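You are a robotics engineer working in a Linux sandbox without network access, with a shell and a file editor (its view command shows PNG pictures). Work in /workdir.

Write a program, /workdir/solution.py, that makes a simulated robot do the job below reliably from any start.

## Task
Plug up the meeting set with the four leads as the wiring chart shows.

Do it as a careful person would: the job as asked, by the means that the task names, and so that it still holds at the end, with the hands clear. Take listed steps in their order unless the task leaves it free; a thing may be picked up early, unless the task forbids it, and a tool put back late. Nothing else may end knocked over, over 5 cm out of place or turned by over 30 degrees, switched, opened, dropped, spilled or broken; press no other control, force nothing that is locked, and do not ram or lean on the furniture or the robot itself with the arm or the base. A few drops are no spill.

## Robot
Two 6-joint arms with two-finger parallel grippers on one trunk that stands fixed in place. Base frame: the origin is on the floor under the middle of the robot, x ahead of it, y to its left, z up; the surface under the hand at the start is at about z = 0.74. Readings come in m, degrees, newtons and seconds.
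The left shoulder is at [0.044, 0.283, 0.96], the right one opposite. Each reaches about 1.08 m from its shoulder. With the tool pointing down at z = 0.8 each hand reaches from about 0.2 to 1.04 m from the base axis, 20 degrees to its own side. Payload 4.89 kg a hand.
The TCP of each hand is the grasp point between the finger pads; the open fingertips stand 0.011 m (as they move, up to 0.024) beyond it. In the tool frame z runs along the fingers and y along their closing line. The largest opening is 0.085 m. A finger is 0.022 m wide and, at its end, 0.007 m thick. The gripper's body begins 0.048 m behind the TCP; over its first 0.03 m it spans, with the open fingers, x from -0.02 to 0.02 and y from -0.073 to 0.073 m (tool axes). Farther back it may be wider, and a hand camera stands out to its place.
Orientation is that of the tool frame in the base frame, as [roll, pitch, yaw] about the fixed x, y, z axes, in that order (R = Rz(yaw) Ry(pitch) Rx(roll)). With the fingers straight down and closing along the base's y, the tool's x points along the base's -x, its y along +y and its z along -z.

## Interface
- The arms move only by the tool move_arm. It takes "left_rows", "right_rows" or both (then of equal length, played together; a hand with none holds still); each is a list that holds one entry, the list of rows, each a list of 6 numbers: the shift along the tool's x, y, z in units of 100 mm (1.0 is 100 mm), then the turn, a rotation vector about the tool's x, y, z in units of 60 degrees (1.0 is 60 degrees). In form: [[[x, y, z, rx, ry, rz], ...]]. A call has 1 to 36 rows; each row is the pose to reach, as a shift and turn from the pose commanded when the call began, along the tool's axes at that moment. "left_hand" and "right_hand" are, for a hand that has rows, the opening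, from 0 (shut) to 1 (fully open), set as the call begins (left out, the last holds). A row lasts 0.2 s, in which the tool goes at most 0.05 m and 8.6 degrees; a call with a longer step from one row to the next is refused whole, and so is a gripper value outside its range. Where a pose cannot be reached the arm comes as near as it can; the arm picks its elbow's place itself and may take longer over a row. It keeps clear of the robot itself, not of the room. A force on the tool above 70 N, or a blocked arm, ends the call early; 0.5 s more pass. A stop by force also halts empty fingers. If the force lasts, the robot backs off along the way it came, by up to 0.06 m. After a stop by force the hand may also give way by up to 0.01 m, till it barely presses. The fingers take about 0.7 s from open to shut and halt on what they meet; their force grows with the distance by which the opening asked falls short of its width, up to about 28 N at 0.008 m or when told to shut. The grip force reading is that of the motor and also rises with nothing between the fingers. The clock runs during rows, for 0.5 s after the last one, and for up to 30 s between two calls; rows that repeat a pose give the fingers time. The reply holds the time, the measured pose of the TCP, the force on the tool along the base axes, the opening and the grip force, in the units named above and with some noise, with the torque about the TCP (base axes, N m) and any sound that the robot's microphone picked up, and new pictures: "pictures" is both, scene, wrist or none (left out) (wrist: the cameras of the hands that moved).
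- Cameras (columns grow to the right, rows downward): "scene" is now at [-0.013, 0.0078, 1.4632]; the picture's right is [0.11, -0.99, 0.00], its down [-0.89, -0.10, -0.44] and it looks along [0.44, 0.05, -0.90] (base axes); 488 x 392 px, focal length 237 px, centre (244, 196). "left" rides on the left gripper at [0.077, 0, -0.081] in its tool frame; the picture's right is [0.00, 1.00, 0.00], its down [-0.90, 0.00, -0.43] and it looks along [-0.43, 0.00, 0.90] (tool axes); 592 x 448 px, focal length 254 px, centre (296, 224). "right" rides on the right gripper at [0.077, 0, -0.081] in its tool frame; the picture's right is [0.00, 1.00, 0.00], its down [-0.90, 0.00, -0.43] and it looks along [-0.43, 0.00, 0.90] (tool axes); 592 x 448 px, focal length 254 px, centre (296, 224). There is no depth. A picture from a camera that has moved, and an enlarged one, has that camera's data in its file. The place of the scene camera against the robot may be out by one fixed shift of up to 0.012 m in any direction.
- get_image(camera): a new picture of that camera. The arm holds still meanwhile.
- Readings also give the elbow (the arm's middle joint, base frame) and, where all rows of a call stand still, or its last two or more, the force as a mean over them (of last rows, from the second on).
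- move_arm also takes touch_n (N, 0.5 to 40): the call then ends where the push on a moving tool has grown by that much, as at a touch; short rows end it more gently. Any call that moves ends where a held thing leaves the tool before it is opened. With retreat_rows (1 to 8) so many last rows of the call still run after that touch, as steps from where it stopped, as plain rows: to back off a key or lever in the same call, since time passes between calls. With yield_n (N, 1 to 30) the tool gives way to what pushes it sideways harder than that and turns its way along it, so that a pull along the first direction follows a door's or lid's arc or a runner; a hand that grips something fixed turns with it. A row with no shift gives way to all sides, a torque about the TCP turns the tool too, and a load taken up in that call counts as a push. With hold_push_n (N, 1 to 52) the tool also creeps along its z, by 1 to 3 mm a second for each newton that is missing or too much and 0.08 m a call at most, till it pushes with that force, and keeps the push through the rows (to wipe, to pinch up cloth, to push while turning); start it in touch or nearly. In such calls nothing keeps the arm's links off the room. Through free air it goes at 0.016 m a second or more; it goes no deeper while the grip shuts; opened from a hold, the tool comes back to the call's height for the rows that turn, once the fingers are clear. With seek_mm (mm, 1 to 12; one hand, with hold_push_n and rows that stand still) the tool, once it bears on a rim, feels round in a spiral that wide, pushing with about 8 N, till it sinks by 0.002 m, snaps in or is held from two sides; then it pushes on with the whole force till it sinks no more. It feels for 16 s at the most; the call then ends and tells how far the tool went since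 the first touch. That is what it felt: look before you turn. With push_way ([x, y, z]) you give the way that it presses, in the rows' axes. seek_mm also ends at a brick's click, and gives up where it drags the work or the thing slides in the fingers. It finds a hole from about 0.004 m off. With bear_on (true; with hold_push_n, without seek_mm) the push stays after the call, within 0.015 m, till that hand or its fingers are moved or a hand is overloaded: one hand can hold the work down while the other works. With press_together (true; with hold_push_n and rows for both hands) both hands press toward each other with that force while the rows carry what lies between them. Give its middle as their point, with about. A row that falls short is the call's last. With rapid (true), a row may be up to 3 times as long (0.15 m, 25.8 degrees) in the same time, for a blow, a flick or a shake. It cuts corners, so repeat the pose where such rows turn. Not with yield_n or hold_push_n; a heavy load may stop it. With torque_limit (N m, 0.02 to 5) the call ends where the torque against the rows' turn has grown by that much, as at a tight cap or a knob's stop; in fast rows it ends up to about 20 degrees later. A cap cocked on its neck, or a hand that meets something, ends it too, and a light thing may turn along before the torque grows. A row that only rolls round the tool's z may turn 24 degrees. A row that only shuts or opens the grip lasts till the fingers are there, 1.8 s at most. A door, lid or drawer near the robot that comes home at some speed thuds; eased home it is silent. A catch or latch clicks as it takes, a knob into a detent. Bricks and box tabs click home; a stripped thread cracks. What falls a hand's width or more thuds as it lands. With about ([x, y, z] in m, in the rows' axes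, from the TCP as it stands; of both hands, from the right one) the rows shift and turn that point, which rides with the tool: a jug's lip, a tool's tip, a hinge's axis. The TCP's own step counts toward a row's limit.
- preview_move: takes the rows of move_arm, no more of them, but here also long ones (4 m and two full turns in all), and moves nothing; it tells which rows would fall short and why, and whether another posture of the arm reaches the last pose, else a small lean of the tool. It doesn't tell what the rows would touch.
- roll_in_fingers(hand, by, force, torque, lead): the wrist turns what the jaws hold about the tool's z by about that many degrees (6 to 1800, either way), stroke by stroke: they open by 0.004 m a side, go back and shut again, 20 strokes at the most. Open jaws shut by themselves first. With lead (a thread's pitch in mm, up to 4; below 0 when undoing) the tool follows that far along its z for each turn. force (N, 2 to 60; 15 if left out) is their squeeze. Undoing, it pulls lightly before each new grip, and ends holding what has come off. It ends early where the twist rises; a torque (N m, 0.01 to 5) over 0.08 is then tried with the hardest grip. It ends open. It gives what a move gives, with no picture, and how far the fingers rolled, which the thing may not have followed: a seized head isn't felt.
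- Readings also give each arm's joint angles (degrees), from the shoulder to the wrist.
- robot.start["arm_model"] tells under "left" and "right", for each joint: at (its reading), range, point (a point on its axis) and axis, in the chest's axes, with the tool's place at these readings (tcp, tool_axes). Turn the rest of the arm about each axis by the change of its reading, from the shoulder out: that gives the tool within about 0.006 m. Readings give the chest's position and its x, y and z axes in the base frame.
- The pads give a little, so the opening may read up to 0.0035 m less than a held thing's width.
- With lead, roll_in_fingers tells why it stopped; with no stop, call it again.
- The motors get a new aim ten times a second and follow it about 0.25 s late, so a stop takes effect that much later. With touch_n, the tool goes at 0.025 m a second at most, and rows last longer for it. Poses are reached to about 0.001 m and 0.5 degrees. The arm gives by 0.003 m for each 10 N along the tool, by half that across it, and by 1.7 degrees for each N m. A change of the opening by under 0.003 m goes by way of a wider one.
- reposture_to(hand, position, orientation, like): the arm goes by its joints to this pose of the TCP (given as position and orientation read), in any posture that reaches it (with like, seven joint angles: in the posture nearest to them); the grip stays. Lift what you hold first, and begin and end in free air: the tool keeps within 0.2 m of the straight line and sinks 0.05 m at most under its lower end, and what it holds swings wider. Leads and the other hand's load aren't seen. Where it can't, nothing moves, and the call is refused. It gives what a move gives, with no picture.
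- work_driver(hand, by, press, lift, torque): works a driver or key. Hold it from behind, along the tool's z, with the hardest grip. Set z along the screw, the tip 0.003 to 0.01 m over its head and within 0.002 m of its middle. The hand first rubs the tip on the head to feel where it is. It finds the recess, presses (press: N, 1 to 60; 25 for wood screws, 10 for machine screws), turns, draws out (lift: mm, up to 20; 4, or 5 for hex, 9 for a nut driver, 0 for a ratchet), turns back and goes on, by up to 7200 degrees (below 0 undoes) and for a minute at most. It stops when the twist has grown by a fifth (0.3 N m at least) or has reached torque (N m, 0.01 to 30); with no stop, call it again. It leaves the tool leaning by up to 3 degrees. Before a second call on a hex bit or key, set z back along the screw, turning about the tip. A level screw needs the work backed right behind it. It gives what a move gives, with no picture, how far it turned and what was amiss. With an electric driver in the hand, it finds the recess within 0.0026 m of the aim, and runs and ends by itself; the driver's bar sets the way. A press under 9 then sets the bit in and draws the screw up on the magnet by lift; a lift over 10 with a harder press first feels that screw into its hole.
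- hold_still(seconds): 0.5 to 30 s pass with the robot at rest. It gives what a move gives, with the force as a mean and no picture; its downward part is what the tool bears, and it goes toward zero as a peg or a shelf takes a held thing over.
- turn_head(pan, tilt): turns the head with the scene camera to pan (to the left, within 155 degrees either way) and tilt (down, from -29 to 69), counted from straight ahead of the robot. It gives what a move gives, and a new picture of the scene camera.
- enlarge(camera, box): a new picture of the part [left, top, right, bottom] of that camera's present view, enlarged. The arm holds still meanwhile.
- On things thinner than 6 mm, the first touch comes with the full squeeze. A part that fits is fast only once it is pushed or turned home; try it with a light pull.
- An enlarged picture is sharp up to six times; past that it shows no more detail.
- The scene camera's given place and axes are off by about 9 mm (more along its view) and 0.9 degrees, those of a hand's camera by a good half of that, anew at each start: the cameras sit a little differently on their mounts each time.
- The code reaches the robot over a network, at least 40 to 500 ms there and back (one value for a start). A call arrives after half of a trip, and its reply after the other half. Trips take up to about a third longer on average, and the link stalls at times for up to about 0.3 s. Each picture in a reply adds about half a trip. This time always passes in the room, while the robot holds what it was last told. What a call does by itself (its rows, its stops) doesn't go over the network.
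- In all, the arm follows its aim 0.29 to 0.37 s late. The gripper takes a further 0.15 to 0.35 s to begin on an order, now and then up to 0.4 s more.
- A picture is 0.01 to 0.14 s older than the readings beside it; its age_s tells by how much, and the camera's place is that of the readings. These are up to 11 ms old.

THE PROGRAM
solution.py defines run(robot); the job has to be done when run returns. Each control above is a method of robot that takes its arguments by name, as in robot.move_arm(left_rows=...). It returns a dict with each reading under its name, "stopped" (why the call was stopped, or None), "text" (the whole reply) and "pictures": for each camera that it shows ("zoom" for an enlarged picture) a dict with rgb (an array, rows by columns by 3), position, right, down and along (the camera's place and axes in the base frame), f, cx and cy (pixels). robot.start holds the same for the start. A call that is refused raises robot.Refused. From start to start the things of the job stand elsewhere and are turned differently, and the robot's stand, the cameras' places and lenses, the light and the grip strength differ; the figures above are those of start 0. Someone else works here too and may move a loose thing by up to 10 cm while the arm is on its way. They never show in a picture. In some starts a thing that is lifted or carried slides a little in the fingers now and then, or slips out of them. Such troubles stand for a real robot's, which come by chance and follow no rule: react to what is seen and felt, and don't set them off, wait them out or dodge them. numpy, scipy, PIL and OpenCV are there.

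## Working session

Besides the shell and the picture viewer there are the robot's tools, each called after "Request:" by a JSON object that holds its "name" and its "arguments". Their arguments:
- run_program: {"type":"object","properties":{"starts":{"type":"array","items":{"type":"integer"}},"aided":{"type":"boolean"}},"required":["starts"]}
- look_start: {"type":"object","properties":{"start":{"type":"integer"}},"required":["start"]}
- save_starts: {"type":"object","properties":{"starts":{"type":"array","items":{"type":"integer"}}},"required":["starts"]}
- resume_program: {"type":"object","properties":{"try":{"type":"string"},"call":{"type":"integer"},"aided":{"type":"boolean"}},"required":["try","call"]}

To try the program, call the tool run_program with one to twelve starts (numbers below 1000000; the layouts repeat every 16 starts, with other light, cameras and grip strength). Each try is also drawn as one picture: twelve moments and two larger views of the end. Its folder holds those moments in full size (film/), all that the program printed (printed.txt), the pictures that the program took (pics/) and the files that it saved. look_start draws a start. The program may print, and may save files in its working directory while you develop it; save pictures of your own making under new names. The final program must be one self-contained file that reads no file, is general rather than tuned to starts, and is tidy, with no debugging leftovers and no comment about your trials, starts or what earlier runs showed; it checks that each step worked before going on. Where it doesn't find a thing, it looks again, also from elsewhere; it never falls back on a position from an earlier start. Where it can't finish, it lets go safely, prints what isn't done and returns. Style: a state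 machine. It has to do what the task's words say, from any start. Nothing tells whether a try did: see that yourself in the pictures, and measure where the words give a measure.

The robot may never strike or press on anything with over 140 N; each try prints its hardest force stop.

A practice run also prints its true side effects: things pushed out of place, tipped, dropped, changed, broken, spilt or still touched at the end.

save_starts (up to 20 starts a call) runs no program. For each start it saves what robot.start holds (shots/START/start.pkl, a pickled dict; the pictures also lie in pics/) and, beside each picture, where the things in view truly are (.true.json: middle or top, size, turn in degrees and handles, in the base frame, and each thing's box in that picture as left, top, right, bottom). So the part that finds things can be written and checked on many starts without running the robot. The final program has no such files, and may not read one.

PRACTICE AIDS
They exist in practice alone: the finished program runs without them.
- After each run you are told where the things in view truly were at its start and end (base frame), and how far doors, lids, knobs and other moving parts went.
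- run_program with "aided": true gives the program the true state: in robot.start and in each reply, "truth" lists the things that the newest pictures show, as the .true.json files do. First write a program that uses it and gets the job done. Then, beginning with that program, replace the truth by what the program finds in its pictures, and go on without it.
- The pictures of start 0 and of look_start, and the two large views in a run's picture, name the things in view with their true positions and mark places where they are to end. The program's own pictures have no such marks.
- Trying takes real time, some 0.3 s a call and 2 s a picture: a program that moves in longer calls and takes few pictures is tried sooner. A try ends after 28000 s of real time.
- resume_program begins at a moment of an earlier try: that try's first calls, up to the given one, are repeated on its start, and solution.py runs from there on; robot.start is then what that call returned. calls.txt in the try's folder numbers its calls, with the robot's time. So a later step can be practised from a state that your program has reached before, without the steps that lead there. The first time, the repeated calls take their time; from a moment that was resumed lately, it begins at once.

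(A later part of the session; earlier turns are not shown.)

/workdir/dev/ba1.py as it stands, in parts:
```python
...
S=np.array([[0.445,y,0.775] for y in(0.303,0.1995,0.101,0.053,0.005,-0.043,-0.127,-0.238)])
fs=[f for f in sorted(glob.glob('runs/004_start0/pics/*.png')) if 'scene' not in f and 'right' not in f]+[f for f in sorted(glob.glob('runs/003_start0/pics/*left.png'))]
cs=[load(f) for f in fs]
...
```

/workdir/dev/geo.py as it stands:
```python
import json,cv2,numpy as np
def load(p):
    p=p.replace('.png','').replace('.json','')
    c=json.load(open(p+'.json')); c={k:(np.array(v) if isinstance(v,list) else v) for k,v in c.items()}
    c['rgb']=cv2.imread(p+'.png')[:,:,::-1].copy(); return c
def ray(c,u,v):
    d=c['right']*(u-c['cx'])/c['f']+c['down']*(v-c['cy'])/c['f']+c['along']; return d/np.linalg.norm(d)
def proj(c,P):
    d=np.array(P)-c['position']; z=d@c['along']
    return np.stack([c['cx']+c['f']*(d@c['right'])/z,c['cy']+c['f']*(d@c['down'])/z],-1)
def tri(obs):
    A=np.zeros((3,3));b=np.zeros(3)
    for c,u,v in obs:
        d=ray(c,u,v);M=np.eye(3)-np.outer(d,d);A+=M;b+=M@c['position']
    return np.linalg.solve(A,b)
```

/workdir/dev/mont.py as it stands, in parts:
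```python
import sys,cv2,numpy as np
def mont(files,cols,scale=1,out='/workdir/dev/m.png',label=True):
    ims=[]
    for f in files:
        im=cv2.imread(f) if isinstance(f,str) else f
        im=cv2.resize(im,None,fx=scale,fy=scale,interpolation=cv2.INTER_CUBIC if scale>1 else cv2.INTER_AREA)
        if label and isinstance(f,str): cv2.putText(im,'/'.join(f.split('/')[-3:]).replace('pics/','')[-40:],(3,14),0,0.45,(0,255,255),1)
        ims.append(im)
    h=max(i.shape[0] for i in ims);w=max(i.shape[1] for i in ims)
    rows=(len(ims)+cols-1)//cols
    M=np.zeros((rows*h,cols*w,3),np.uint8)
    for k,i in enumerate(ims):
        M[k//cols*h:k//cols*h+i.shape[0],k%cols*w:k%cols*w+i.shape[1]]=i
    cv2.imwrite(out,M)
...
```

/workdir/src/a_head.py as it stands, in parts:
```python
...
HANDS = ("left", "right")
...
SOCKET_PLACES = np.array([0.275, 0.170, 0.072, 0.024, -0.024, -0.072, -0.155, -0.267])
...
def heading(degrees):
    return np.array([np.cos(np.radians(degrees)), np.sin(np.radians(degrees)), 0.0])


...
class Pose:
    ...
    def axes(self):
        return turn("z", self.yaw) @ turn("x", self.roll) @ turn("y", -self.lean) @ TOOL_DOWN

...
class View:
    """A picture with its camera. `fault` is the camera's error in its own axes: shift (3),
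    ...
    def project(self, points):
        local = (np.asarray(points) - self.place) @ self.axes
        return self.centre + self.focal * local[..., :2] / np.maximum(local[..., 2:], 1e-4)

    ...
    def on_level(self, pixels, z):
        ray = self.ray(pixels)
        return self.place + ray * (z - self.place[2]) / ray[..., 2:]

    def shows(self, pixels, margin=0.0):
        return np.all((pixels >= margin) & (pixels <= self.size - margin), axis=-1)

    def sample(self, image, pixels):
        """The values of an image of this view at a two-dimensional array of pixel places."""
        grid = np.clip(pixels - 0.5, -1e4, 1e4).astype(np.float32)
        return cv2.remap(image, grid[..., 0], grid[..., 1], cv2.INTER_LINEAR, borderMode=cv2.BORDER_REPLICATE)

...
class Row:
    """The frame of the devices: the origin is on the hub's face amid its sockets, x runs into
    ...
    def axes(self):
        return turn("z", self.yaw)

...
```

```bash
cd /workdir; cat > src/c_set.py <<'E'
# ---------------------------------------------------------------- seeing the devices

def level_grid(low, high, z, step):
    """Points of a level plane; the array's rows run along x and its columns along y."""
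    x, y = np.meshgrid(np.arange(low[0], high[0], step), np.arange(low[1], high[1], step), indexing="ij")
    return np.stack([x, y, np.full_like(x, z)], -1)


def grey_of(view):
    return view.rgb.astype(np.float32).mean(2)


def find_row(view, low, high, height, yaws):
    """The row of devices whose hub lies between `low` and `high`, found by the pattern of
    its eight dark sockets, or None."""
    step, spare = 0.001, np.array([0.10, 0.31])
    corner = np.asarray(low) - spare
    best, best_score = None, 0.0
    for z in height + np.array([-0.012, -0.006, 0.0, 0.006, 0.012]):
        grid = level_grid(corner, np.asarray(high) + spare, z, step)
        pixels = view.project(grid)
        level = cv2.blur(view.sample(grey_of(view), pixels), (5, 2))
        flanks = [np.roll(level, shift, (0, 1)) for shift in ((0, 13), (0, -13), (11, 0), (11, 8), (11, -8))]
        around = np.min(flanks, 0)
        middle = np.maximum(np.roll(level, 2, 1), np.roll(level, -2, 1))
        dash = np.clip((around - middle) / (around + 15.0), 0.0, 0.4) * view.shows(pixels)
        dash = cv2.blur(cv2.dilate(dash.astype(np.float32), np.ones((4, 5), np.uint8)), (3, 3))
        edge, count = np.round(spare / step).astype(int), np.round((np.asarray(high) - low) / step).astype(int)
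        for yaw in yaws:
            starts = edge + np.round(np.outer(SOCKET_PLACES, heading(yaw + 90.0)[:2]) / step).astype(int)
            each = np.stack([dash[i:i + count[0], j:j + count[1]] for i, j in starts])
            score = np.sqrt(each).mean(0)
            i, j = np.unravel_index(score.argmax(), score.shape)
            if score[i, j] > best_score and np.sum(each[:, i, j] > 0.08) >= 7:
                best_score = score[i, j]
                best = Row(view.on_level(pixels[edge[0] + i, edge[1] + j], height), float(yaw))
    return best if best_score > 0.38 else None


def measure_socket(view, row, near, half_width=0.021, half_height=0.014):
    """The middle of the dark opening near a point of the devices' faces and its width and
    height, or None."""
    step = 0.00025
    y, z = np.meshgrid(np.arange(-half_width, half_width, step), np.arange(-half_height, half_height, step))
    patch = near + np.stack([np.zeros_like(y), y, z], -1) @ row.axes.T
    pixels = view.project(patch)
    sight = row.axes.T @ (near - view.place)
    if sight[0] < 0.4 * np.linalg.norm(sight) or not view.shows(view.project(near), 12):
        return None
    face = cv2.GaussianBlur(view.sample(grey_of(view), pixels), (0, 0), 1.0)
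    light = cv2.morphologyEx(face, cv2.MORPH_CLOSE, np.ones((45, 75), np.uint8))
    shade = face / (light + 1.0)
    darkest = np.percentile(shade, 2.5)
    if darkest > 0.7:
        return None
    count, labels, stats, _ = cv2.connectedComponentsWithStats((shade < (darkest + 0.92) / 2).astype(np.uint8))
    found = []
    for label in range(1, count):
        left, top, wide, high, area = stats[label]
        inside = left > 0 and top > 0 and left + wide < y.shape[1] and top + high < y.shape[0]
        if inside and 0.0095 < wide * step < 0.019 and 0.0035 < high * step < 0.012 and area > 0.72 * wide * high:
            blob = labels == label
            found.append((patch[blob].mean(0), np.sqrt(12.0) * np.array([y[blob].std(), z[blob].std()])))
    return min(found, key=lambda item: np.linalg.norm(item[0] - near), default=None)


FAULT_SPREAD = np.array([0.006, 0.006, 0.006, 0.012, 0.012, 0.012, 0.01])


def calibrate(pictures, row):
    """A hand camera's error and the row's true frame, from pictures of the sockets taken from
    several sides. Gives None if the pictures do not agree on them."""
    fault = np.zeros(7)
    for sweep in range(3):
        sightings = []
        for picture in pictures:
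            view = View(picture, fault)
            found = {k: measure_socket(view, row, place) for k, place in enumerate(row.sockets())}
            found = {k: item[0] for k, item in found.items() if item}
            if len(found) >= 2:
                sightings.append((picture, list(found), view.project(list(found.values()))))
        if len(sightings) < 4:
            return None

        def misses(values):
            sockets = Row(values[7:10], values[10]).sockets()
            errors = [(View(picture, values[:7]).project(sockets[ks]) - pixels).ravel() / 0.25
                      for picture, ks, pixels in sightings]
            return np.concatenate([*errors, values[:7] / FAULT_SPREAD])

        fit = least_squares(misses, [*fault, *row.origin, row.yaw], loss="soft_l1" if sweep == 0 else "cauchy",
                            x_scale=[*FAULT_SPREAD, 0.005, 0.005, 0.005, 1.0])
        fault, row = fit.x[:7], Row(fit.x[7:10], float(fit.x[10]))
    agreeing = np.abs(fit.fun[:-7]) < 2.5
    if agreeing.sum() < 44 or agreeing.mean() < 0.8:
        return None
    return fault, row


E
cat > dev/t_row.py <<'E'
import sys,glob,time,json,pickle; sys.path.insert(0,'/workdir/dev')
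from geo import load
exec(''.join(open('/workdir/src/'+f).read() for f in('a_head.py','b_rig.py','c_set.py')).replace("    return best if best_score","    print('sc %.2f'%best_score,end=' ')\n    return best if best_score").replace("    if agreeing.sum()","    print('n %d ok %.2f med %.2f'%(len(agreeing),agreeing.mean(),np.median(np.abs(fit.fun[:-7]))*0.25),end=' ')\n    if agreeing.sum()"))
np.set_printoptions(suppress=True,linewidth=200)
out={}
for d in sorted(glob.glob('/workdir/runs/009_*')+glob.glob('/workdir/runs/010_*')):
    fs=sorted(glob.glob(d+'/pics/*.png'))[3:]
    z=[f for f in fs if 'zoom' in f]
    t=time.time()
    row=find_row(View(load(z[0])),(0.35,-0.3),(0.8,0.2),0.772,np.arange(-15,15.1,1))
    print(d[-2:],np.round(row.origin,3),row.yaw,'%.1fs'%(time.time()-t))
    for h in HANDS:
        ps=[load(f) for f in fs if h in f][:-1]
        r1=find_row(View(ps[0]),row.origin[:2]-0.05,row.origin[:2]+0.05,0.772,row.yaw+np.arange(-4,4.1,1))
        t=time.time();c=calibrate(ps,r1)
        if c: print('  ',h,np.round(r1.origin,3),np.round(c[1].origin,4),round(c[1].yaw,2),np.round(c[0][:3]*1000,1),np.round(np.degrees(c[0][3:6]),2),round(c[0][6],4),'%.1fs'%(time.time()-t)); out[d,h]=(c[0],c[1].origin,c[1].yaw)
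        else: print('FAIL')
pickle.dump(out,open('/workdir/dev/cals.pkl','wb'))
E
python3 dev/t_row.py
```

```text
sc 0.62 16 [0.469 0.007 0.772] 0.0 1.5s
sc 0.63 n 78 ok 0.99 med 0.05    left [0.447 0.019 0.772] [0.4495 0.0253 0.7719] -0.08 [2.1 2.3 9. ] [0.18 0.2  0.09] 0.0002 2.3s
sc 0.63 n 78 ok 0.99 med 0.05    right [0.444 0.024 0.772] [0.4501 0.0242 0.7727] -0.09 [1.2 4.7 3.9] [-0.24 -0.13 -0.2 ] 0.0011 1.5s
sc 0.63 17 [ 0.49  -0.132  0.772] 0.0 1.5s
sc 0.63 n 80 ok 0.99 med 0.06    left [ 0.505 -0.135  0.772] [ 0.4995 -0.1251  0.7724] 0.08 [ 4.6 -5.   6.4] [-0.4   0.46  0.23] 0.0008 2.5s
sc 0.63 n 80 ok 0.99 med 0.07    right [ 0.5   -0.121  0.772] [ 0.5006 -0.124   0.7721] -0.08 [-3.5 -1.5  5.8] [-0.48  0.12  0.4 ] -0.0009 2.5s
sc 0.63 18 [ 0.61  -0.099  0.772] 1.0 1.8s
sc 0.63 n 82 ok 0.98 med 0.07    left [ 0.605 -0.071  0.772] [ 0.6    -0.0755  0.772 ] -0.06 [-0.8 -2.2  2.2] [ 0.33 -0.67 -0.04] 0.0013 2.1s
sc 0.63 n 82 ok 1.00 med 0.08    right [ 0.609 -0.072  0.772] [ 0.5994 -0.0739  0.772 ] 0.02 [-1.4 -3.9 10.4] [ 0.19  0.02 -0.27] 0.0001 2.5s
sc 0.63 19 [ 0.643 -0.013  0.772] 1.0 1.6s
sc 0.63 n 80 ok 1.00 med 0.08    left [ 0.644 -0.029  0.772] [ 0.6497 -0.0252  0.7723] -0.01 [ 0.5  2.2 -0.8] [-0.36 -0.25  0.53] 0.0001 2.0s
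sc 0.63 n 82 ok 0.96 med 0.08    right [ 0.654 -0.024  0.772] [ 0.6499 -0.0237  0.7718] 0.1 [ 0.2 -1.5  4.8] [ 0.21  0.11 -0.42] 0.0011 2.4s
sc 0.63 20 [0.573 0.015 0.772] -1.0 1.4s
sc 0.63 n 82 ok 0.96 med 0.06    left [0.55  0.023 0.772] [0.55   0.0247 0.7723] -0.07 [ -0.8   1.1 -10.3] [-0.01  0.04  0.37] -0.0006 1.6s
sc 0.63 n 78 ok 1.00 med 0.06    right [0.543 0.022 0.772] [0.5489 0.026  0.7725] 0.02 [0.2 4.2 7.4] [-0.14  0.03  0.4 ] 0.0023 2.4s
sc 0.63 21 [0.599 0.018 0.772] 1.0 1.7s
sc 0.63 n 76 ok 0.99 med 0.09    left [0.596 0.035 0.772] [0.5996 0.0254 0.7729] 0.03 [-8.3  3.4 -1.2] [ 0.04 -0.37  0.01] 0.0004 2.5s
sc 0.63 n 82 ok 1.00 med 0.08    right [0.605 0.027 0.772] [0.6005 0.0239 0.7722] -0.08 [-2.8 -4.4  0.8] [-0.09 -0.21  0.09] 0.0022 2.4s
sc 0.63 22 [ 0.554 -0.04   0.772] 0.0 1.5s
sc 0.63 n 82 ok 0.99 med 0.06    left [ 0.552 -0.035  0.772] [ 0.5494 -0.0248  0.772 ] 0.01 [ 5.3 -1.9 -1.7] [-0.14  0.21  0.24] 0.0019 2.2s
sc 0.63 n 80 ok 1.00 med 0.09    right [ 0.55  -0.025  0.772] [ 0.5509 -0.0248  0.772 ] 0.02 [ 0.7  1.5 -4. ] [ 0.25 -0.3  -0.07] 0.0012 2.4s
sc 0.63 23 [ 0.597 -0.022  0.772] 2.0 1.6s
sc 0.63 n 82 ok 0.99 med 0.06    left [ 0.612 -0.033  0.772] [ 0.5993 -0.0256  0.7719] -0.2 [ 2.6 -5.7 -2.5] [0.55 0.12 0.66] 0.0007 2.5s
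sc 0.63 n 82 ok 0.98 med 0.09    right [ 0.608 -0.026  0.772] [ 0.6005 -0.0246  0.772 ] -0.14 [-2.1 -3.6  9.1] [ 0.43  0.11 -0.03] 0.001 2.4s
sc 0.63 24 [ 0.589 -0.134  0.772] 0.0 1.5s
sc 0.63 n 80 ok 1.00 med 0.07    left [ 0.6   -0.12   0.772] [ 0.5995 -0.1247  0.7721] 0.03 [-4.   1.7  4.2] [ 0.41 -0.53  0.45] 0.0007 2.4s
sc 0.63 n 82 ok 1.00 med 0.07    right [ 0.6   -0.125  0.772] [ 0.6    -0.1236  0.7722] 0.1 [ -0.7   0.  -14.4] [-0.06  0.01  0.15] 0.0013 2.4s
sc 0.63 25 [ 0.568 -0.067  0.772] 1.0 1.7s
sc 0.63 n 82 ok 0.98 med 0.08    left [ 0.549 -0.072  0.772] [ 0.5495 -0.0747  0.7721] -0.16 [-4.3  2.3 -5.6] [ 0.46 -0.34 -0.16] -0.0 1.9s
sc 0.63 n 84 ok 0.99 med 0.10    right [ 0.547 -0.071  0.772] [ 0.5496 -0.0757  0.7719] -0.03 [-0.4  0.3 -9.1] [-0.17 -0.2  -0.53] 0.0001 2.4s
sc 0.63 26 [ 0.595 -0.129  0.772] -1.0 1.4s
sc 0.63 n 80 ok 0.93 med 0.14    left [ 0.602 -0.123  0.772] [ 0.6001 -0.1247  0.7715] -0.05 [-3.5 -1.   2.2] [ 0.27 -0.28  0.02] -0.001 2.6s
sc 0.63 n 80 ok 1.00 med 0.07    right [ 0.601 -0.13   0.772] [ 0.5986 -0.125   0.7728] 0.03 [ 2.7 -0.4 -1. ] [ 0.2  -0.17 -0.06] -0.0003 2.4s
sc 0.63 27 [ 0.497 -0.078  0.772] 0.0 1.6s
sc 0.63 n 84 ok 1.00 med 0.11    left [ 0.502 -0.079  0.772] [ 0.4993 -0.0749  0.7727] -0.07 [ 0.7 -2.6 -8.1] [-0.13  0.09 -0.  ] -0.0006 2.4s
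sc 0.63 n 78 ok 0.99 med 0.07    right [ 0.491 -0.075  0.772] [ 0.5006 -0.0756  0.7725] 0.01 [-0.5  5.6  6.2] [-0.21 -0.4  -0.09] 0.0004 1.8s
sc 0.63 28 [ 0.496 -0.06   0.772] 1.0 1.3s
sc 0.63 n 82 ok 0.98 med 0.07    left [ 0.497 -0.084  0.772] [ 0.5001 -0.0747  0.7721] -0.02 [ 7.3  0.5 -7. ] [-0.49  0.31 -0.42] -0.0002 2.3s
sc 0.63 n 82 ok 1.00 med 0.07    right [ 0.503 -0.077  0.772] [ 0.4993 -0.0744  0.7717] 0.16 [  3.6  -0.1 -12.4] [ 0.36  0.02 -0.6 ] 0.0039 2.1s
sc 0.63 29 [ 0.555 -0.053  0.772] 1.0 1.5s
sc 0.63 n 84 ok 0.98 med 0.08    left [ 0.562 -0.031  0.772] [ 0.5501 -0.0253  0.7722] -0.01 [ 2.3 -5.4 -9.8] [0.64 0.06 0.13] -0.0006 2.2s
sc 0.63 n 80 ok 0.99 med 0.05    right [ 0.55  -0.022  0.772] [ 0.5489 -0.0251  0.7725] -0.12 [-1.9 -1.5 -4.8] [-0.13 -0.25  0.16] 0.0023 2.2s
sc 0.61 30 [0.553 0.025 0.772] -1.0 1.4s
sc 0.63 n 82 ok 0.99 med 0.09    left [0.558 0.022 0.772] [0.549  0.0251 0.7724] 0.01 [-0.2 -6.8  2.5] [ 0.08 -0.05 -0.03] -0.0007 2.4s
sc 0.63 n 80 ok 1.00 med 0.08    right [0.553 0.019 0.772] [0.5506 0.0245 0.772 ] -0.05 [-1.4  0.2  4.5] [ 0.29  0.51 -0.22] 0.0026 2.1s
sc 0.62 31 [ 0.502 -0.127  0.772] 0.0 1.5s
sc 0.63 n 78 ok 0.99 med 0.08    left [ 0.492 -0.122  0.772] [ 0.4999 -0.1242  0.7722] 0.15 [-1.5  6.9  0.9] [ 0.03 -0.17  0.13] -0.0011 1.9s
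sc 0.63 n 80 ok 1.00 med 0.07    right [ 0.502 -0.128  0.772] [ 0.5004 -0.1253  0.7721] 0.11 [-3.3  0.6  1.5] [0.11 0.54 0.32] -0.0004 2.1s
```

```bash
cd /workdir && ls && ls src dev runs && cat src/a_head.py src/b_rig.py
```

```text
dev
pics
runs
shots
solution.py
src
start0
dev:
ba1.py
base.py
cal0_left.npy
cals.pkl
collect.py
geo.py
m.png
mont.py
t_row.py

runs:
002_start1
003_start0
004_start0
005_start0
006_start0
007_start0
008_start0
009_start16
009_start17
009_start18
009_start19
010_start20
010_start21
010_start22
010_start23
010_start24
010_start25
010_start26
010_start27
010_start28
010_start29
010_start30
010_start31

src:
a_head.py
b_rig.py
c_set.py
"""Plug up the meeting set: four leads, eight sockets, as the wiring chart shows.

Lengths are in metres and angles in degrees unless a name says otherwise.
"""
import itertools
from dataclasses import dataclass, field, replace

import cv2
import numpy as np
from scipy import ndimage
from scipy.optimize import least_squares
from scipy.spatial.transform import Rotation

# ---------------------------------------------------------------- the robot

HANDS = ("left", "right")
SIDE = {"left": 1.0, "right": -1.0}
UP = np.array([0.0, 0.0, 1.0])
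FULL_OPENING = 0.085
FINGER_REACH = 0.0245          # from the TCP to the ends of nearly shut fingers
FINGER_HALF_WIDTH = 0.011
WRIST_BEHIND = 0.242           # from the TCP back to the middle of the wrist
CAMERA_ON_TOOL = np.array([0.077, 0.0, -0.081])
CAMERA_AXES_ON_TOOL = np.array([[0.0, -0.9027, -0.4303], [1.0, 0.0, 0.0], [0.0, -0.4303, 0.9027]])
NOMINAL_TABLE = 0.74

# ---------------------------------------------------------------- the meeting set

SOCKET_HEIGHT = 0.032          # above the table
# Along the row of devices from the middle of the hub, from left to right.
SOCKET_PLACES = np.array([0.275, 0.170, 0.072, 0.024, -0.024, -0.072, -0.155, -0.267])
SOCKET_NAMES = ("network box", "speaker", "hub port 1", "hub port 2", "hub port 3", "hub port 4",
                "camera", "screen")
COLOURS = ("blue", "yellow", "red", "green")


class Trouble(Exception):
    """A step did not work."""


class OutOfReach(Trouble):
    """The arm fell short of a pose."""


# ---------------------------------------------------------------- geometry

def turn(axis, degrees):
    return Rotation.from_euler(axis, degrees, degrees=True).as_matrix()


def wrap(degrees):
    return (degrees + 180.0) % 360.0 - 180.0


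def heading(degrees):
    return np.array([np.cos(np.radians(degrees)), np.sin(np.radians(degrees)), 0.0])


TOOL_DOWN = np.diag([-1.0, 1.0, -1.0])


@dataclass(frozen=True)
class Pose:
    """A pose of the tool. At yaw 0 its camera is on the robot's side and looks ahead; a lean
    takes the wrist back toward that side; a roll tips the closing line out of the level."""
    place: np.ndarray
    yaw: float = 0.0
    lean: float = 0.0
    roll: float = 0.0

    @property
    def axes(self):
        return turn("z", self.yaw) @ turn("x", self.roll) @ turn("y", -self.lean) @ TOOL_DOWN

    @property
    def angles(self):
        return np.array([self.yaw, self.lean, self.roll])

    def shifted(self, by):
        return replace(self, place=self.place + by)

    def at_height(self, z):
        return replace(self, place=np.array([self.place[0], self.place[1], z]))

    def toward(self, other, share):
        return Pose(self.place + share * (other.place - self.place),
                    *(self.angles + share * (other.angles - self.angles)))

    @staticmethod
    def from_axes(place, axes, near_yaw):
        yaw, roll, pitch = Rotation.from_matrix(axes @ TOOL_DOWN).as_euler("ZXY", degrees=True)
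        return Pose(np.array(place, float), near_yaw + wrap(yaw - near_yaw), -pitch, roll)


class View:
    """A picture with its camera. `fault` is the camera's error in its own axes: shift (3),
    turn in radians (3) and share of the focal length."""

    def __init__(self, picture, fault=np.zeros(7)):
        self.picture = picture
        self.rgb = np.asarray(picture["rgb"])
        left, _, right = np.linalg.svd(np.stack([picture[k] for k in ("right", "down", "along")], 1))
        axes = left @ right
        self.place = np.asarray(picture["position"]) + axes @ fault[:3]
        self.axes = axes @ Rotation.from_rotvec(fault[3:6]).as_matrix()
        self.focal = picture["f"] * (1.0 + fault[6])
        self.centre = np.array([picture["cx"], picture["cy"]], float)
        self.size = np.array(self.rgb.shape[1::-1])

    def project(self, points):
        local = (np.asarray(points) - self.place) @ self.axes
        return self.centre + self.focal * local[..., :2] / np.maximum(local[..., 2:], 1e-4)

    def ray(self, pixels):
        flat = (np.asarray(pixels, float) - self.centre) / self.focal
        return np.concatenate([flat, np.ones_like(flat[..., :1])], -1) @ self.axes.T

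    def on_level(self, pixels, z):
        ray = self.ray(pixels)
        return self.place + ray * (z - self.place[2]) / ray[..., 2:]

    def shows(self, pixels, margin=0.0):
        return np.all((pixels >= margin) & (pixels <= self.size - margin), axis=-1)

    def sample(self, image, pixels):
        """The values of an image of this view at a two-dimensional array of pixel places."""
        grid = np.clip(pixels - 0.5, -1e4, 1e4).astype(np.float32)
        return cv2.remap(image, grid[..., 0], grid[..., 1], cv2.INTER_LINEAR, borderMode=cv2.BORDER_REPLICATE)

    def box_round(self, points, most_zoom=6.0):
        """The box, of the picture's own shape, to enlarge so that it holds these points."""
        pixels = self.project(points).reshape(-1, 2)
        low, high = pixels.min(0), pixels.max(0)
        half = self.size / 2 * np.clip(((high - low) / self.size).max(), 1 / most_zoom, 1.0)
        middle = np.clip((low + high) / 2, half, self.size - half)
        return [float(v) for v in (*(middle - half), *(middle + half))]


def box_corners(low, high):
    return np.array(list(itertools.product(*zip(low, high))), float)


@dataclass(frozen=True)
class Row:
    """The frame of the devices: the origin is on the hub's face amid its sockets, x runs into
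    the faces and y to the left."""
    origin: np.ndarray
    yaw: float

    @property
    def axes(self):
        return turn("z", self.yaw)

    @property
    def table(self):
        return self.origin[2] - SOCKET_HEIGHT

    def to_base(self, local):
        return self.origin + np.asarray(local, float) @ self.axes.T

    def to_local(self, points):
        return (np.asarray(points) - self.origin) @ self.axes

    def sockets(self):
        return self.to_base(np.outer(SOCKET_PLACES, [0.0, 1.0, 0.0]))


# ---------------------------------------------------------------- arms and cameras

class Rig:
    """The robot's controls, in poses of the base frame."""
    MOST_ROWS = 36

    def __init__(self, robot):
        self.robot = robot
        self.reading = robot.start
        self.yaw = dict.fromkeys(HANDS, 0.0)
        self.fault = {camera: np.zeros(7) for camera in (*HANDS, "scene")}
        self.latest = {}
        self.heard = ""

    def pose(self, hand):
        axes = Rotation.from_euler("xyz", self.reading[hand + "_orientation"], degrees=True).as_matrix()
        return Pose.from_axes(self.reading[hand + "_position"], axes, self.yaw[hand])

    def opening(self, hand):
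        return self.reading[hand + "_gripper_width"]

    def force(self, hand):
        return np.array(self.reading.get(hand + "_mean force", self.reading[hand + "_ft_force"]), float)

    @staticmethod
    def _row(start, pose):
        shift = start.axes.T @ (pose.place - start.place)
        twist = Rotation.from_matrix(start.axes.T @ pose.axes).as_rotvec(degrees=True)
        return [float(v) for v in (*shift * 10.0, *twist / 60.0)]

    @staticmethod
    def _steps(start, poses, stride):
        steps = []
        for goal in poses:
            count = int(max(1, np.ceil(np.linalg.norm(goal.place - start.place) / stride),
                            np.ceil(np.abs(goal.angles - start.angles).sum() / 8.0)))
            steps += [start.toward(goal, k / count) for k in range(1, count + 1)]
            start = goal
        return steps

    def _call(self, **arguments):
        try:
            self.reading = self.robot.move_arm(**arguments)
        except self.robot.Refused as refusal:
            raise Trouble(f"a move was refused: {refusal}") from refusal
        self.latest.update(self.reading.get("pictures") or {})
        self.heard += " ".join(line for line in self.reading["text"].splitlines() if line.startswith("heard"))

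    def move(self, paths, stride=0.04, rest=1, opening=None, look=False, touch=None):
        """Lead each hand in `paths` through its poses. Tells whether a touch ended the move."""
        steps = {hand: self._steps(self.pose(hand), poses, stride) for hand, poses in paths.items()}
        count = max(map(len, steps.values())) + rest
        steps = {hand: poses + poses[-1:] * (count - len(poses)) for hand, poses in steps.items()}
        per_call = int(np.ceil(count / np.ceil(count / 20)))
        if count <= self.MOST_ROWS and all(np.ptp([p.yaw for p in poses]) < 150 for poses in steps.values()):
            per_call = count
        for first in range(0, count, per_call):
            arguments = {}
            for hand, poses in steps.items():
                start = self.pose(hand)
                part = poses[first:first + per_call]
                part = self._steps(start, part[:1], 0.045) + part[1:]
                arguments[hand + "_rows"] = [self._row(start, pose) for pose in part]
                if opening and hand in opening:
                    arguments[hand + "_hand"] = float(np.clip(opening[hand] / FULL_OPENING, 0.0, 1.0))
            longest = max(len(arguments[hand + "_rows"]) for hand in steps)
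            for hand in steps:
                rows = arguments[hand + "_rows"]
                arguments[hand + "_rows"] = [rows + rows[-1:] * (longest - len(rows))]
            if look and first + per_call >= count:
                arguments["pictures"] = "wrist"
            if touch:
                arguments["touch_n"] = touch
            self._call(**arguments)
            for hand, poses in steps.items():
                self.yaw[hand] = poses[min(first + per_call // 2, count - 1)].yaw
                self.yaw[hand] = self.pose(hand).yaw
            stopped = self.reading["stopped"]
            if stopped and touch and "as was asked" in stopped:
                return True
            if "out of reach" in self.reading["text"]:
                raise OutOfReach("the arm fell short")
            if stopped:
                raise Trouble(stopped)
        return False

    def go(self, hand, *poses, opening=None, **options):
        return self.move({hand: list(poses)}, opening=None if opening is None else {hand: opening}, **options)

    def settle(self, hand, pose, within=0.0006, tries=3):
        """Take out what the arm stays short of a pose."""
        for _ in range(tries):
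            if np.linalg.norm(self.pose(hand).place - pose.place) <= within:
                return
            self.go(hand, pose, rest=1)

    def reaches(self, hand, poses):
        start = self.pose(hand)
        steps = []
        for goal in poses:
            last = steps[-1] if steps else start
            count = int(max(1, np.ceil(abs(goal.yaw - last.yaw) / 60.0)))
            steps += [last.toward(goal, k / count) for k in range(1, count + 1)]
        try:
            reply = self.robot.preview_move(**{hand + "_rows": [[self._row(start, pose) for pose in steps]]})
        except self.robot.Refused:
            return False
        return "fall short" not in reply["text"]

    def view(self, camera):
        """The picture that the last looking move or head turn brought."""
        return View(self.latest[camera], self.fault[camera])

    def look(self, camera):
        self.latest.update(self.robot.get_image(camera=camera)["pictures"])
        return self.view(camera)

    def turn_head(self, pan, tilt):
        self.reading = self.robot.turn_head(pan=pan, tilt=tilt)
        self.latest.update(self.reading["pictures"])

    def enlarge(self, camera, points, most_zoom=6.0):
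        """An enlarged picture of these points of the base frame."""
        if camera == "scene":
            whole = self.view(camera)
        else:
            pose = self.pose(camera)
            right, down, along = (pose.axes @ CAMERA_AXES_ON_TOOL).T
            whole = View({**self.robot.start["pictures"][camera], "right": right, "down": down, "along": along,
                          "position": pose.place + pose.axes @ CAMERA_ON_TOOL}, self.fault[camera])
        reply = self.robot.enlarge(camera=camera, box=whole.box_round(points, most_zoom))
        return View(reply["pictures"]["zoom"], self.fault[camera])
```

```bash
cd /workdir && cat src/c_set.py dev/collect.py dev/t_row.py dev/geo.py dev/mont.py
```

```text
# ---------------------------------------------------------------- seeing the devices

def level_grid(low, high, z, step):
    """Points of a level plane; the array's rows run along x and its columns along y."""
    x, y = np.meshgrid(np.arange(low[0], high[0], step), np.arange(low[1], high[1], step), indexing="ij")
    return np.stack([x, y, np.full_like(x, z)], -1)


def grey_of(view):
    return view.rgb.astype(np.float32).mean(2)


def find_row(view, low, high, height, yaws):
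    """The row of devices whose hub lies between `low` and `high`, found by the pattern of
    its eight dark sockets, or None."""
    step, spare = 0.001, np.array([0.10, 0.31])
    corner = np.asarray(low) - spare
    best, best_score = None, 0.0
    for z in height + np.array([-0.012, -0.006, 0.0, 0.006, 0.012]):
        grid = level_grid(corner, np.asarray(high) + spare, z, step)
        pixels = view.project(grid)
        level = cv2.blur(view.sample(grey_of(view), pixels), (5, 2))
        flanks = [np.roll(level, shift, (0, 1)) for shift in ((0, 13), (0, -13), (11, 0), (11, 8), (11, -8))]
        around = np.min(flanks, 0)
        middle = np.maximum(np.roll(level, 2, 1), np.roll(level, -2, 1))
        dash = np.clip((around - middle) / (around + 15.0), 0.0, 0.4) * view.shows(pixels)
        dash = cv2.blur(cv2.dilate(dash.astype(np.float32), np.ones((4, 5), np.uint8)), (3, 3))
        edge, count = np.round(spare / step).astype(int), np.round((np.asarray(high) - low) / step).astype(int)
        for yaw in yaws:
            starts = edge + np.round(np.outer(SOCKET_PLACES, heading(yaw + 90.0)[:2]) / step).astype(int)
            each = np.stack([dash[i:i + count[0], j:j + count[1]] for i, j in starts])
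            score = np.sqrt(each).mean(0)
            i, j = np.unravel_index(score.argmax(), score.shape)
            if score[i, j] > best_score and np.sum(each[:, i, j] > 0.08) >= 7:
                best_score = score[i, j]
                best = Row(view.on_level(pixels[edge[0] + i, edge[1] + j], height), float(yaw))
    return best if best_score > 0.38 else None


def measure_socket(view, row, near, half_width=0.021, half_height=0.014):
    """The middle of the dark opening near a point of the devices' faces and its width and
    height, or None."""
    step = 0.00025
    y, z = np.meshgrid(np.arange(-half_width, half_width, step), np.arange(-half_height, half_height, step))
    patch = near + np.stack([np.zeros_like(y), y, z], -1) @ row.axes.T
    pixels = view.project(patch)
    sight = row.axes.T @ (near - view.place)
    if sight[0] < 0.4 * np.linalg.norm(sight) or not view.shows(view.project(near), 12):
        return None
    face = cv2.GaussianBlur(view.sample(grey_of(view), pixels), (0, 0), 1.0)
    light = cv2.morphologyEx(face, cv2.MORPH_CLOSE, np.ones((45, 75), np.uint8))
    shade = face / (light + 1.0)
    darkest = np.percentile(shade, 2.5)
    if darkest > 0.7:
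        return None
    count, labels, stats, _ = cv2.connectedComponentsWithStats((shade < (darkest + 0.92) / 2).astype(np.uint8))
    found = []
    for label in range(1, count):
        left, top, wide, high, area = stats[label]
        inside = left > 0 and top > 0 and left + wide < y.shape[1] and top + high < y.shape[0]
        if inside and 0.0095 < wide * step < 0.019 and 0.0035 < high * step < 0.012 and area > 0.72 * wide * high:
            blob = labels == label
            found.append((patch[blob].mean(0), np.sqrt(12.0) * np.array([y[blob].std(), z[blob].std()])))
    return min(found, key=lambda item: np.linalg.norm(item[0] - near), default=None)


FAULT_SPREAD = np.array([0.006, 0.006, 0.006, 0.012, 0.012, 0.012, 0.01])


def calibrate(pictures, row):
    """A hand camera's error and the row's true frame, from pictures of the sockets taken from
    several sides. Gives None if the pictures do not agree on them."""
    fault = np.zeros(7)
    for sweep in range(3):
        sightings = []
        for picture in pictures:
            view = View(picture, fault)
            found = {k: measure_socket(view, row, place) for k, place in enumerate(row.sockets())}
            found = {k: item[0] for k, item in found.items() if item}
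            if len(found) >= 2:
                sightings.append((picture, list(found), view.project(list(found.values()))))
        if len(sightings) < 4:
            return None

        def misses(values):
            sockets = Row(values[7:10], values[10]).sockets()
            errors = [(View(picture, values[:7]).project(sockets[ks]) - pixels).ravel() / 0.25
                      for picture, ks, pixels in sightings]
            return np.concatenate([*errors, values[:7] / FAULT_SPREAD])

        fit = least_squares(misses, [*fault, *row.origin, row.yaw], loss="soft_l1" if sweep == 0 else "cauchy",
                            x_scale=[*FAULT_SPREAD, 0.005, 0.005, 0.005, 1.0])
        fault, row = fit.x[:7], Row(fit.x[7:10], float(fit.x[10]))
    agreeing = np.abs(fit.fun[:-7]) < 2.5
    if agreeing.sum() < 44 or agreeing.mean() < 0.8:
        return None
    return fault, row


def aim(target, yaw, lean, distance):
    axes = Pose(np.zeros(3), yaw, lean).axes
    camera = target - distance * (axes @ CAMERA_AXES_ON_TOOL)[:, 2]
    return Pose(camera - axes @ CAMERA_ON_TOOL, yaw, lean)
def run(robot):
    rig=Rig(robot)
    m=[t for t in robot.start['truth'] if 'mouse' in t['name']][0]['centre']
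    row=Row(np.array([m[0]-0.06,m[1]+0.42,0.772]),0.0)
    park={h:Pose(np.array([0.40,0.55*SIDE[h],1.08])) for h in HANDS}
    rig.move({h:[rig.pose(h).at_height(1.1),park[h]] for h in HANDS})
    rig.turn_head(0,52)
    rig.enlarge('scene',box_corners([0.38,-0.5,0.772],[0.8,0.42,0.772]))
    rig.enlarge('scene',row.to_base([[0.1,0.38,0],[0.1,-0.38,0],[0.42,0.38,0.25],[0.42,-0.38,0.25],[0.25,0.38,0.25],[0.25,-0.38,0.25]]))
    for h in HANDS:
        s=SIDE[h]
        for yaw,lean,d,dy in ((0,20,0.30,0.0),(35,15,0.22,0.05),(30,35,0.2,0.0),(0,35,0.17,0.0),(-30,35,0.2,0.0),(-35,15,0.22,-0.05),(0,8,0.2,0)):
            p=aim(row.to_base([0,dy*s,0.0]),yaw*s,lean,d)
            try: rig.go(h,p,rest=2,look=True)
            except Trouble as e: print(h,yaw,lean,e,rig.reading['text'][-300:])
        rig.go(h,Pose(row.to_base([-0.12,0.1*s,0.22])),park[h])
    rig.move({h:[Pose(row.to_base([-0.13,0.19*SIDE[h],0.23]))] for h in HANDS},look=True)

import sys,glob,time,json,pickle; sys.path.insert(0,'/workdir/dev')
from geo import load
exec(''.join(open('/workdir/src/'+f).read() for f in('a_head.py','b_rig.py','c_set.py')).replace("    return best if best_score","    print('sc %.2f'%best_score,end=' ')\n    return best if best_score").replace("    if agreeing.sum()","    print('n %d ok %.2f med %.2f'%(len(agreeing),agreeing.mean(),np.median(np.abs(fit.fun[:-7]))*0.25),end=' ')\n    if agreeing.sum()"))
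np.set_printoptions(suppress=True,linewidth=200)
out={}
for d in sorted(glob.glob('/workdir/runs/009_*')+glob.glob('/workdir/runs/010_*')):
    fs=sorted(glob.glob(d+'/pics/*.png'))[3:]
    z=[f for f in fs if 'zoom' in f]
    t=time.time()
    row=find_row(View(load(z[0])),(0.35,-0.3),(0.8,0.2),0.772,np.arange(-15,15.1,1))
    print(d[-2:],np.round(row.origin,3),row.yaw,'%.1fs'%(time.time()-t))
    for h in HANDS:
        ps=[load(f) for f in fs if h in f][:-1]
        r1=find_row(View(ps[0]),row.origin[:2]-0.05,row.origin[:2]+0.05,0.772,row.yaw+np.arange(-4,4.1,1))
        t=time.time();c=calibrate(ps,r1)
        if c: print('  ',h,np.round(r1.origin,3),np.round(c[1].origin,4),round(c[1].yaw,2),np.round(c[0][:3]*1000,1),np.round(np.degrees(c[0][3:6]),2),round(c[0][6],4),'%.1fs'%(time.time()-t)); out[d,h]=(c[0],c[1].origin,c[1].yaw)
        else: print('FAIL')
pickle.dump(out,open('/workdir/dev/cals.pkl','wb'))
import json,cv2,numpy as np
def load(p):
    p=p.replace('.png','').replace('.json','')
    c=json.load(open(p+'.json')); c={k:(np.array(v) if isinstance(v,list) else v) for k,v in c.items()}
    c['rgb']=cv2.imread(p+'.png')[:,:,::-1].copy(); return c
def ray(c,u,v):
    d=c['right']*(u-c['cx'])/c['f']+c['down']*(v-c['cy'])/c['f']+c['along']; return d/np.linalg.norm(d)
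def proj(c,P):
    d=np.array(P)-c['position']; z=d@c['along']
    return np.stack([c['cx']+c['f']*(d@c['right'])/z,c['cy']+c['f']*(d@c['down'])/z],-1)
def tri(obs):
    A=np.zeros((3,3));b=np.zeros(3)
    for c,u,v in obs:
        d=ray(c,u,v);M=np.eye(3)-np.outer(d,d);A+=M;b+=M@c['position']
    return np.linalg.solve(A,b)
import sys,cv2,numpy as np
def mont(files,cols,scale=1,out='/workdir/dev/m.png',label=True):
    ims=[]
    for f in files:
        im=cv2.imread(f) if isinstance(f,str) else f
        im=cv2.resize(im,None,fx=scale,fy=scale,interpolation=cv2.INTER_CUBIC if scale>1 else cv2.INTER_AREA)
        if label and isinstance(f,str): cv2.putText(im,'/'.join(f.split('/')[-3:]).replace('pics/','')[-40:],(3,14),0,0.45,(0,255,255),1)
        ims.append(im)
    h=max(i.shape[0] for i in ims);w=max(i.shape[1] for i in ims)
    rows=(len(ims)+cols-1)//cols
    M=np.zeros((rows*h,cols*w,3),np.uint8)
    for k,i in enumerate(ims):
        M[k//cols*h:k//cols*h+i.shape[0],k%cols*w:k%cols*w+i.shape[1]]=i
    cv2.imwrite(out,M)
if __name__=='__main__':
    mont(sys.argv[3:],int(sys.argv[1]),float(sys.argv[2]))
```

```bash
cd /workdir && ls runs/010_start20/pics | grep png && python3 dev/mont.py 4 0.8 $(for d in runs/009_start1[6-9] runs/010_start2[0-3]; do ls $d/pics/*left.png | tail -1; ls $d/pics/*right.png | tail -1; done)
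```

```text
000_left.png
000_right.png
000_scene.png
002_scene.png
003_zoom.png
004_zoom.png
005_left.png
007_left.png
008_left.png
009_left.png
011_left.png
012_left.png
013_left.png
016_right.png
018_right.png
019_right.png
020_right.png
022_right.png
023_right.png
024_right.png
027_left.png
027_right.png
```

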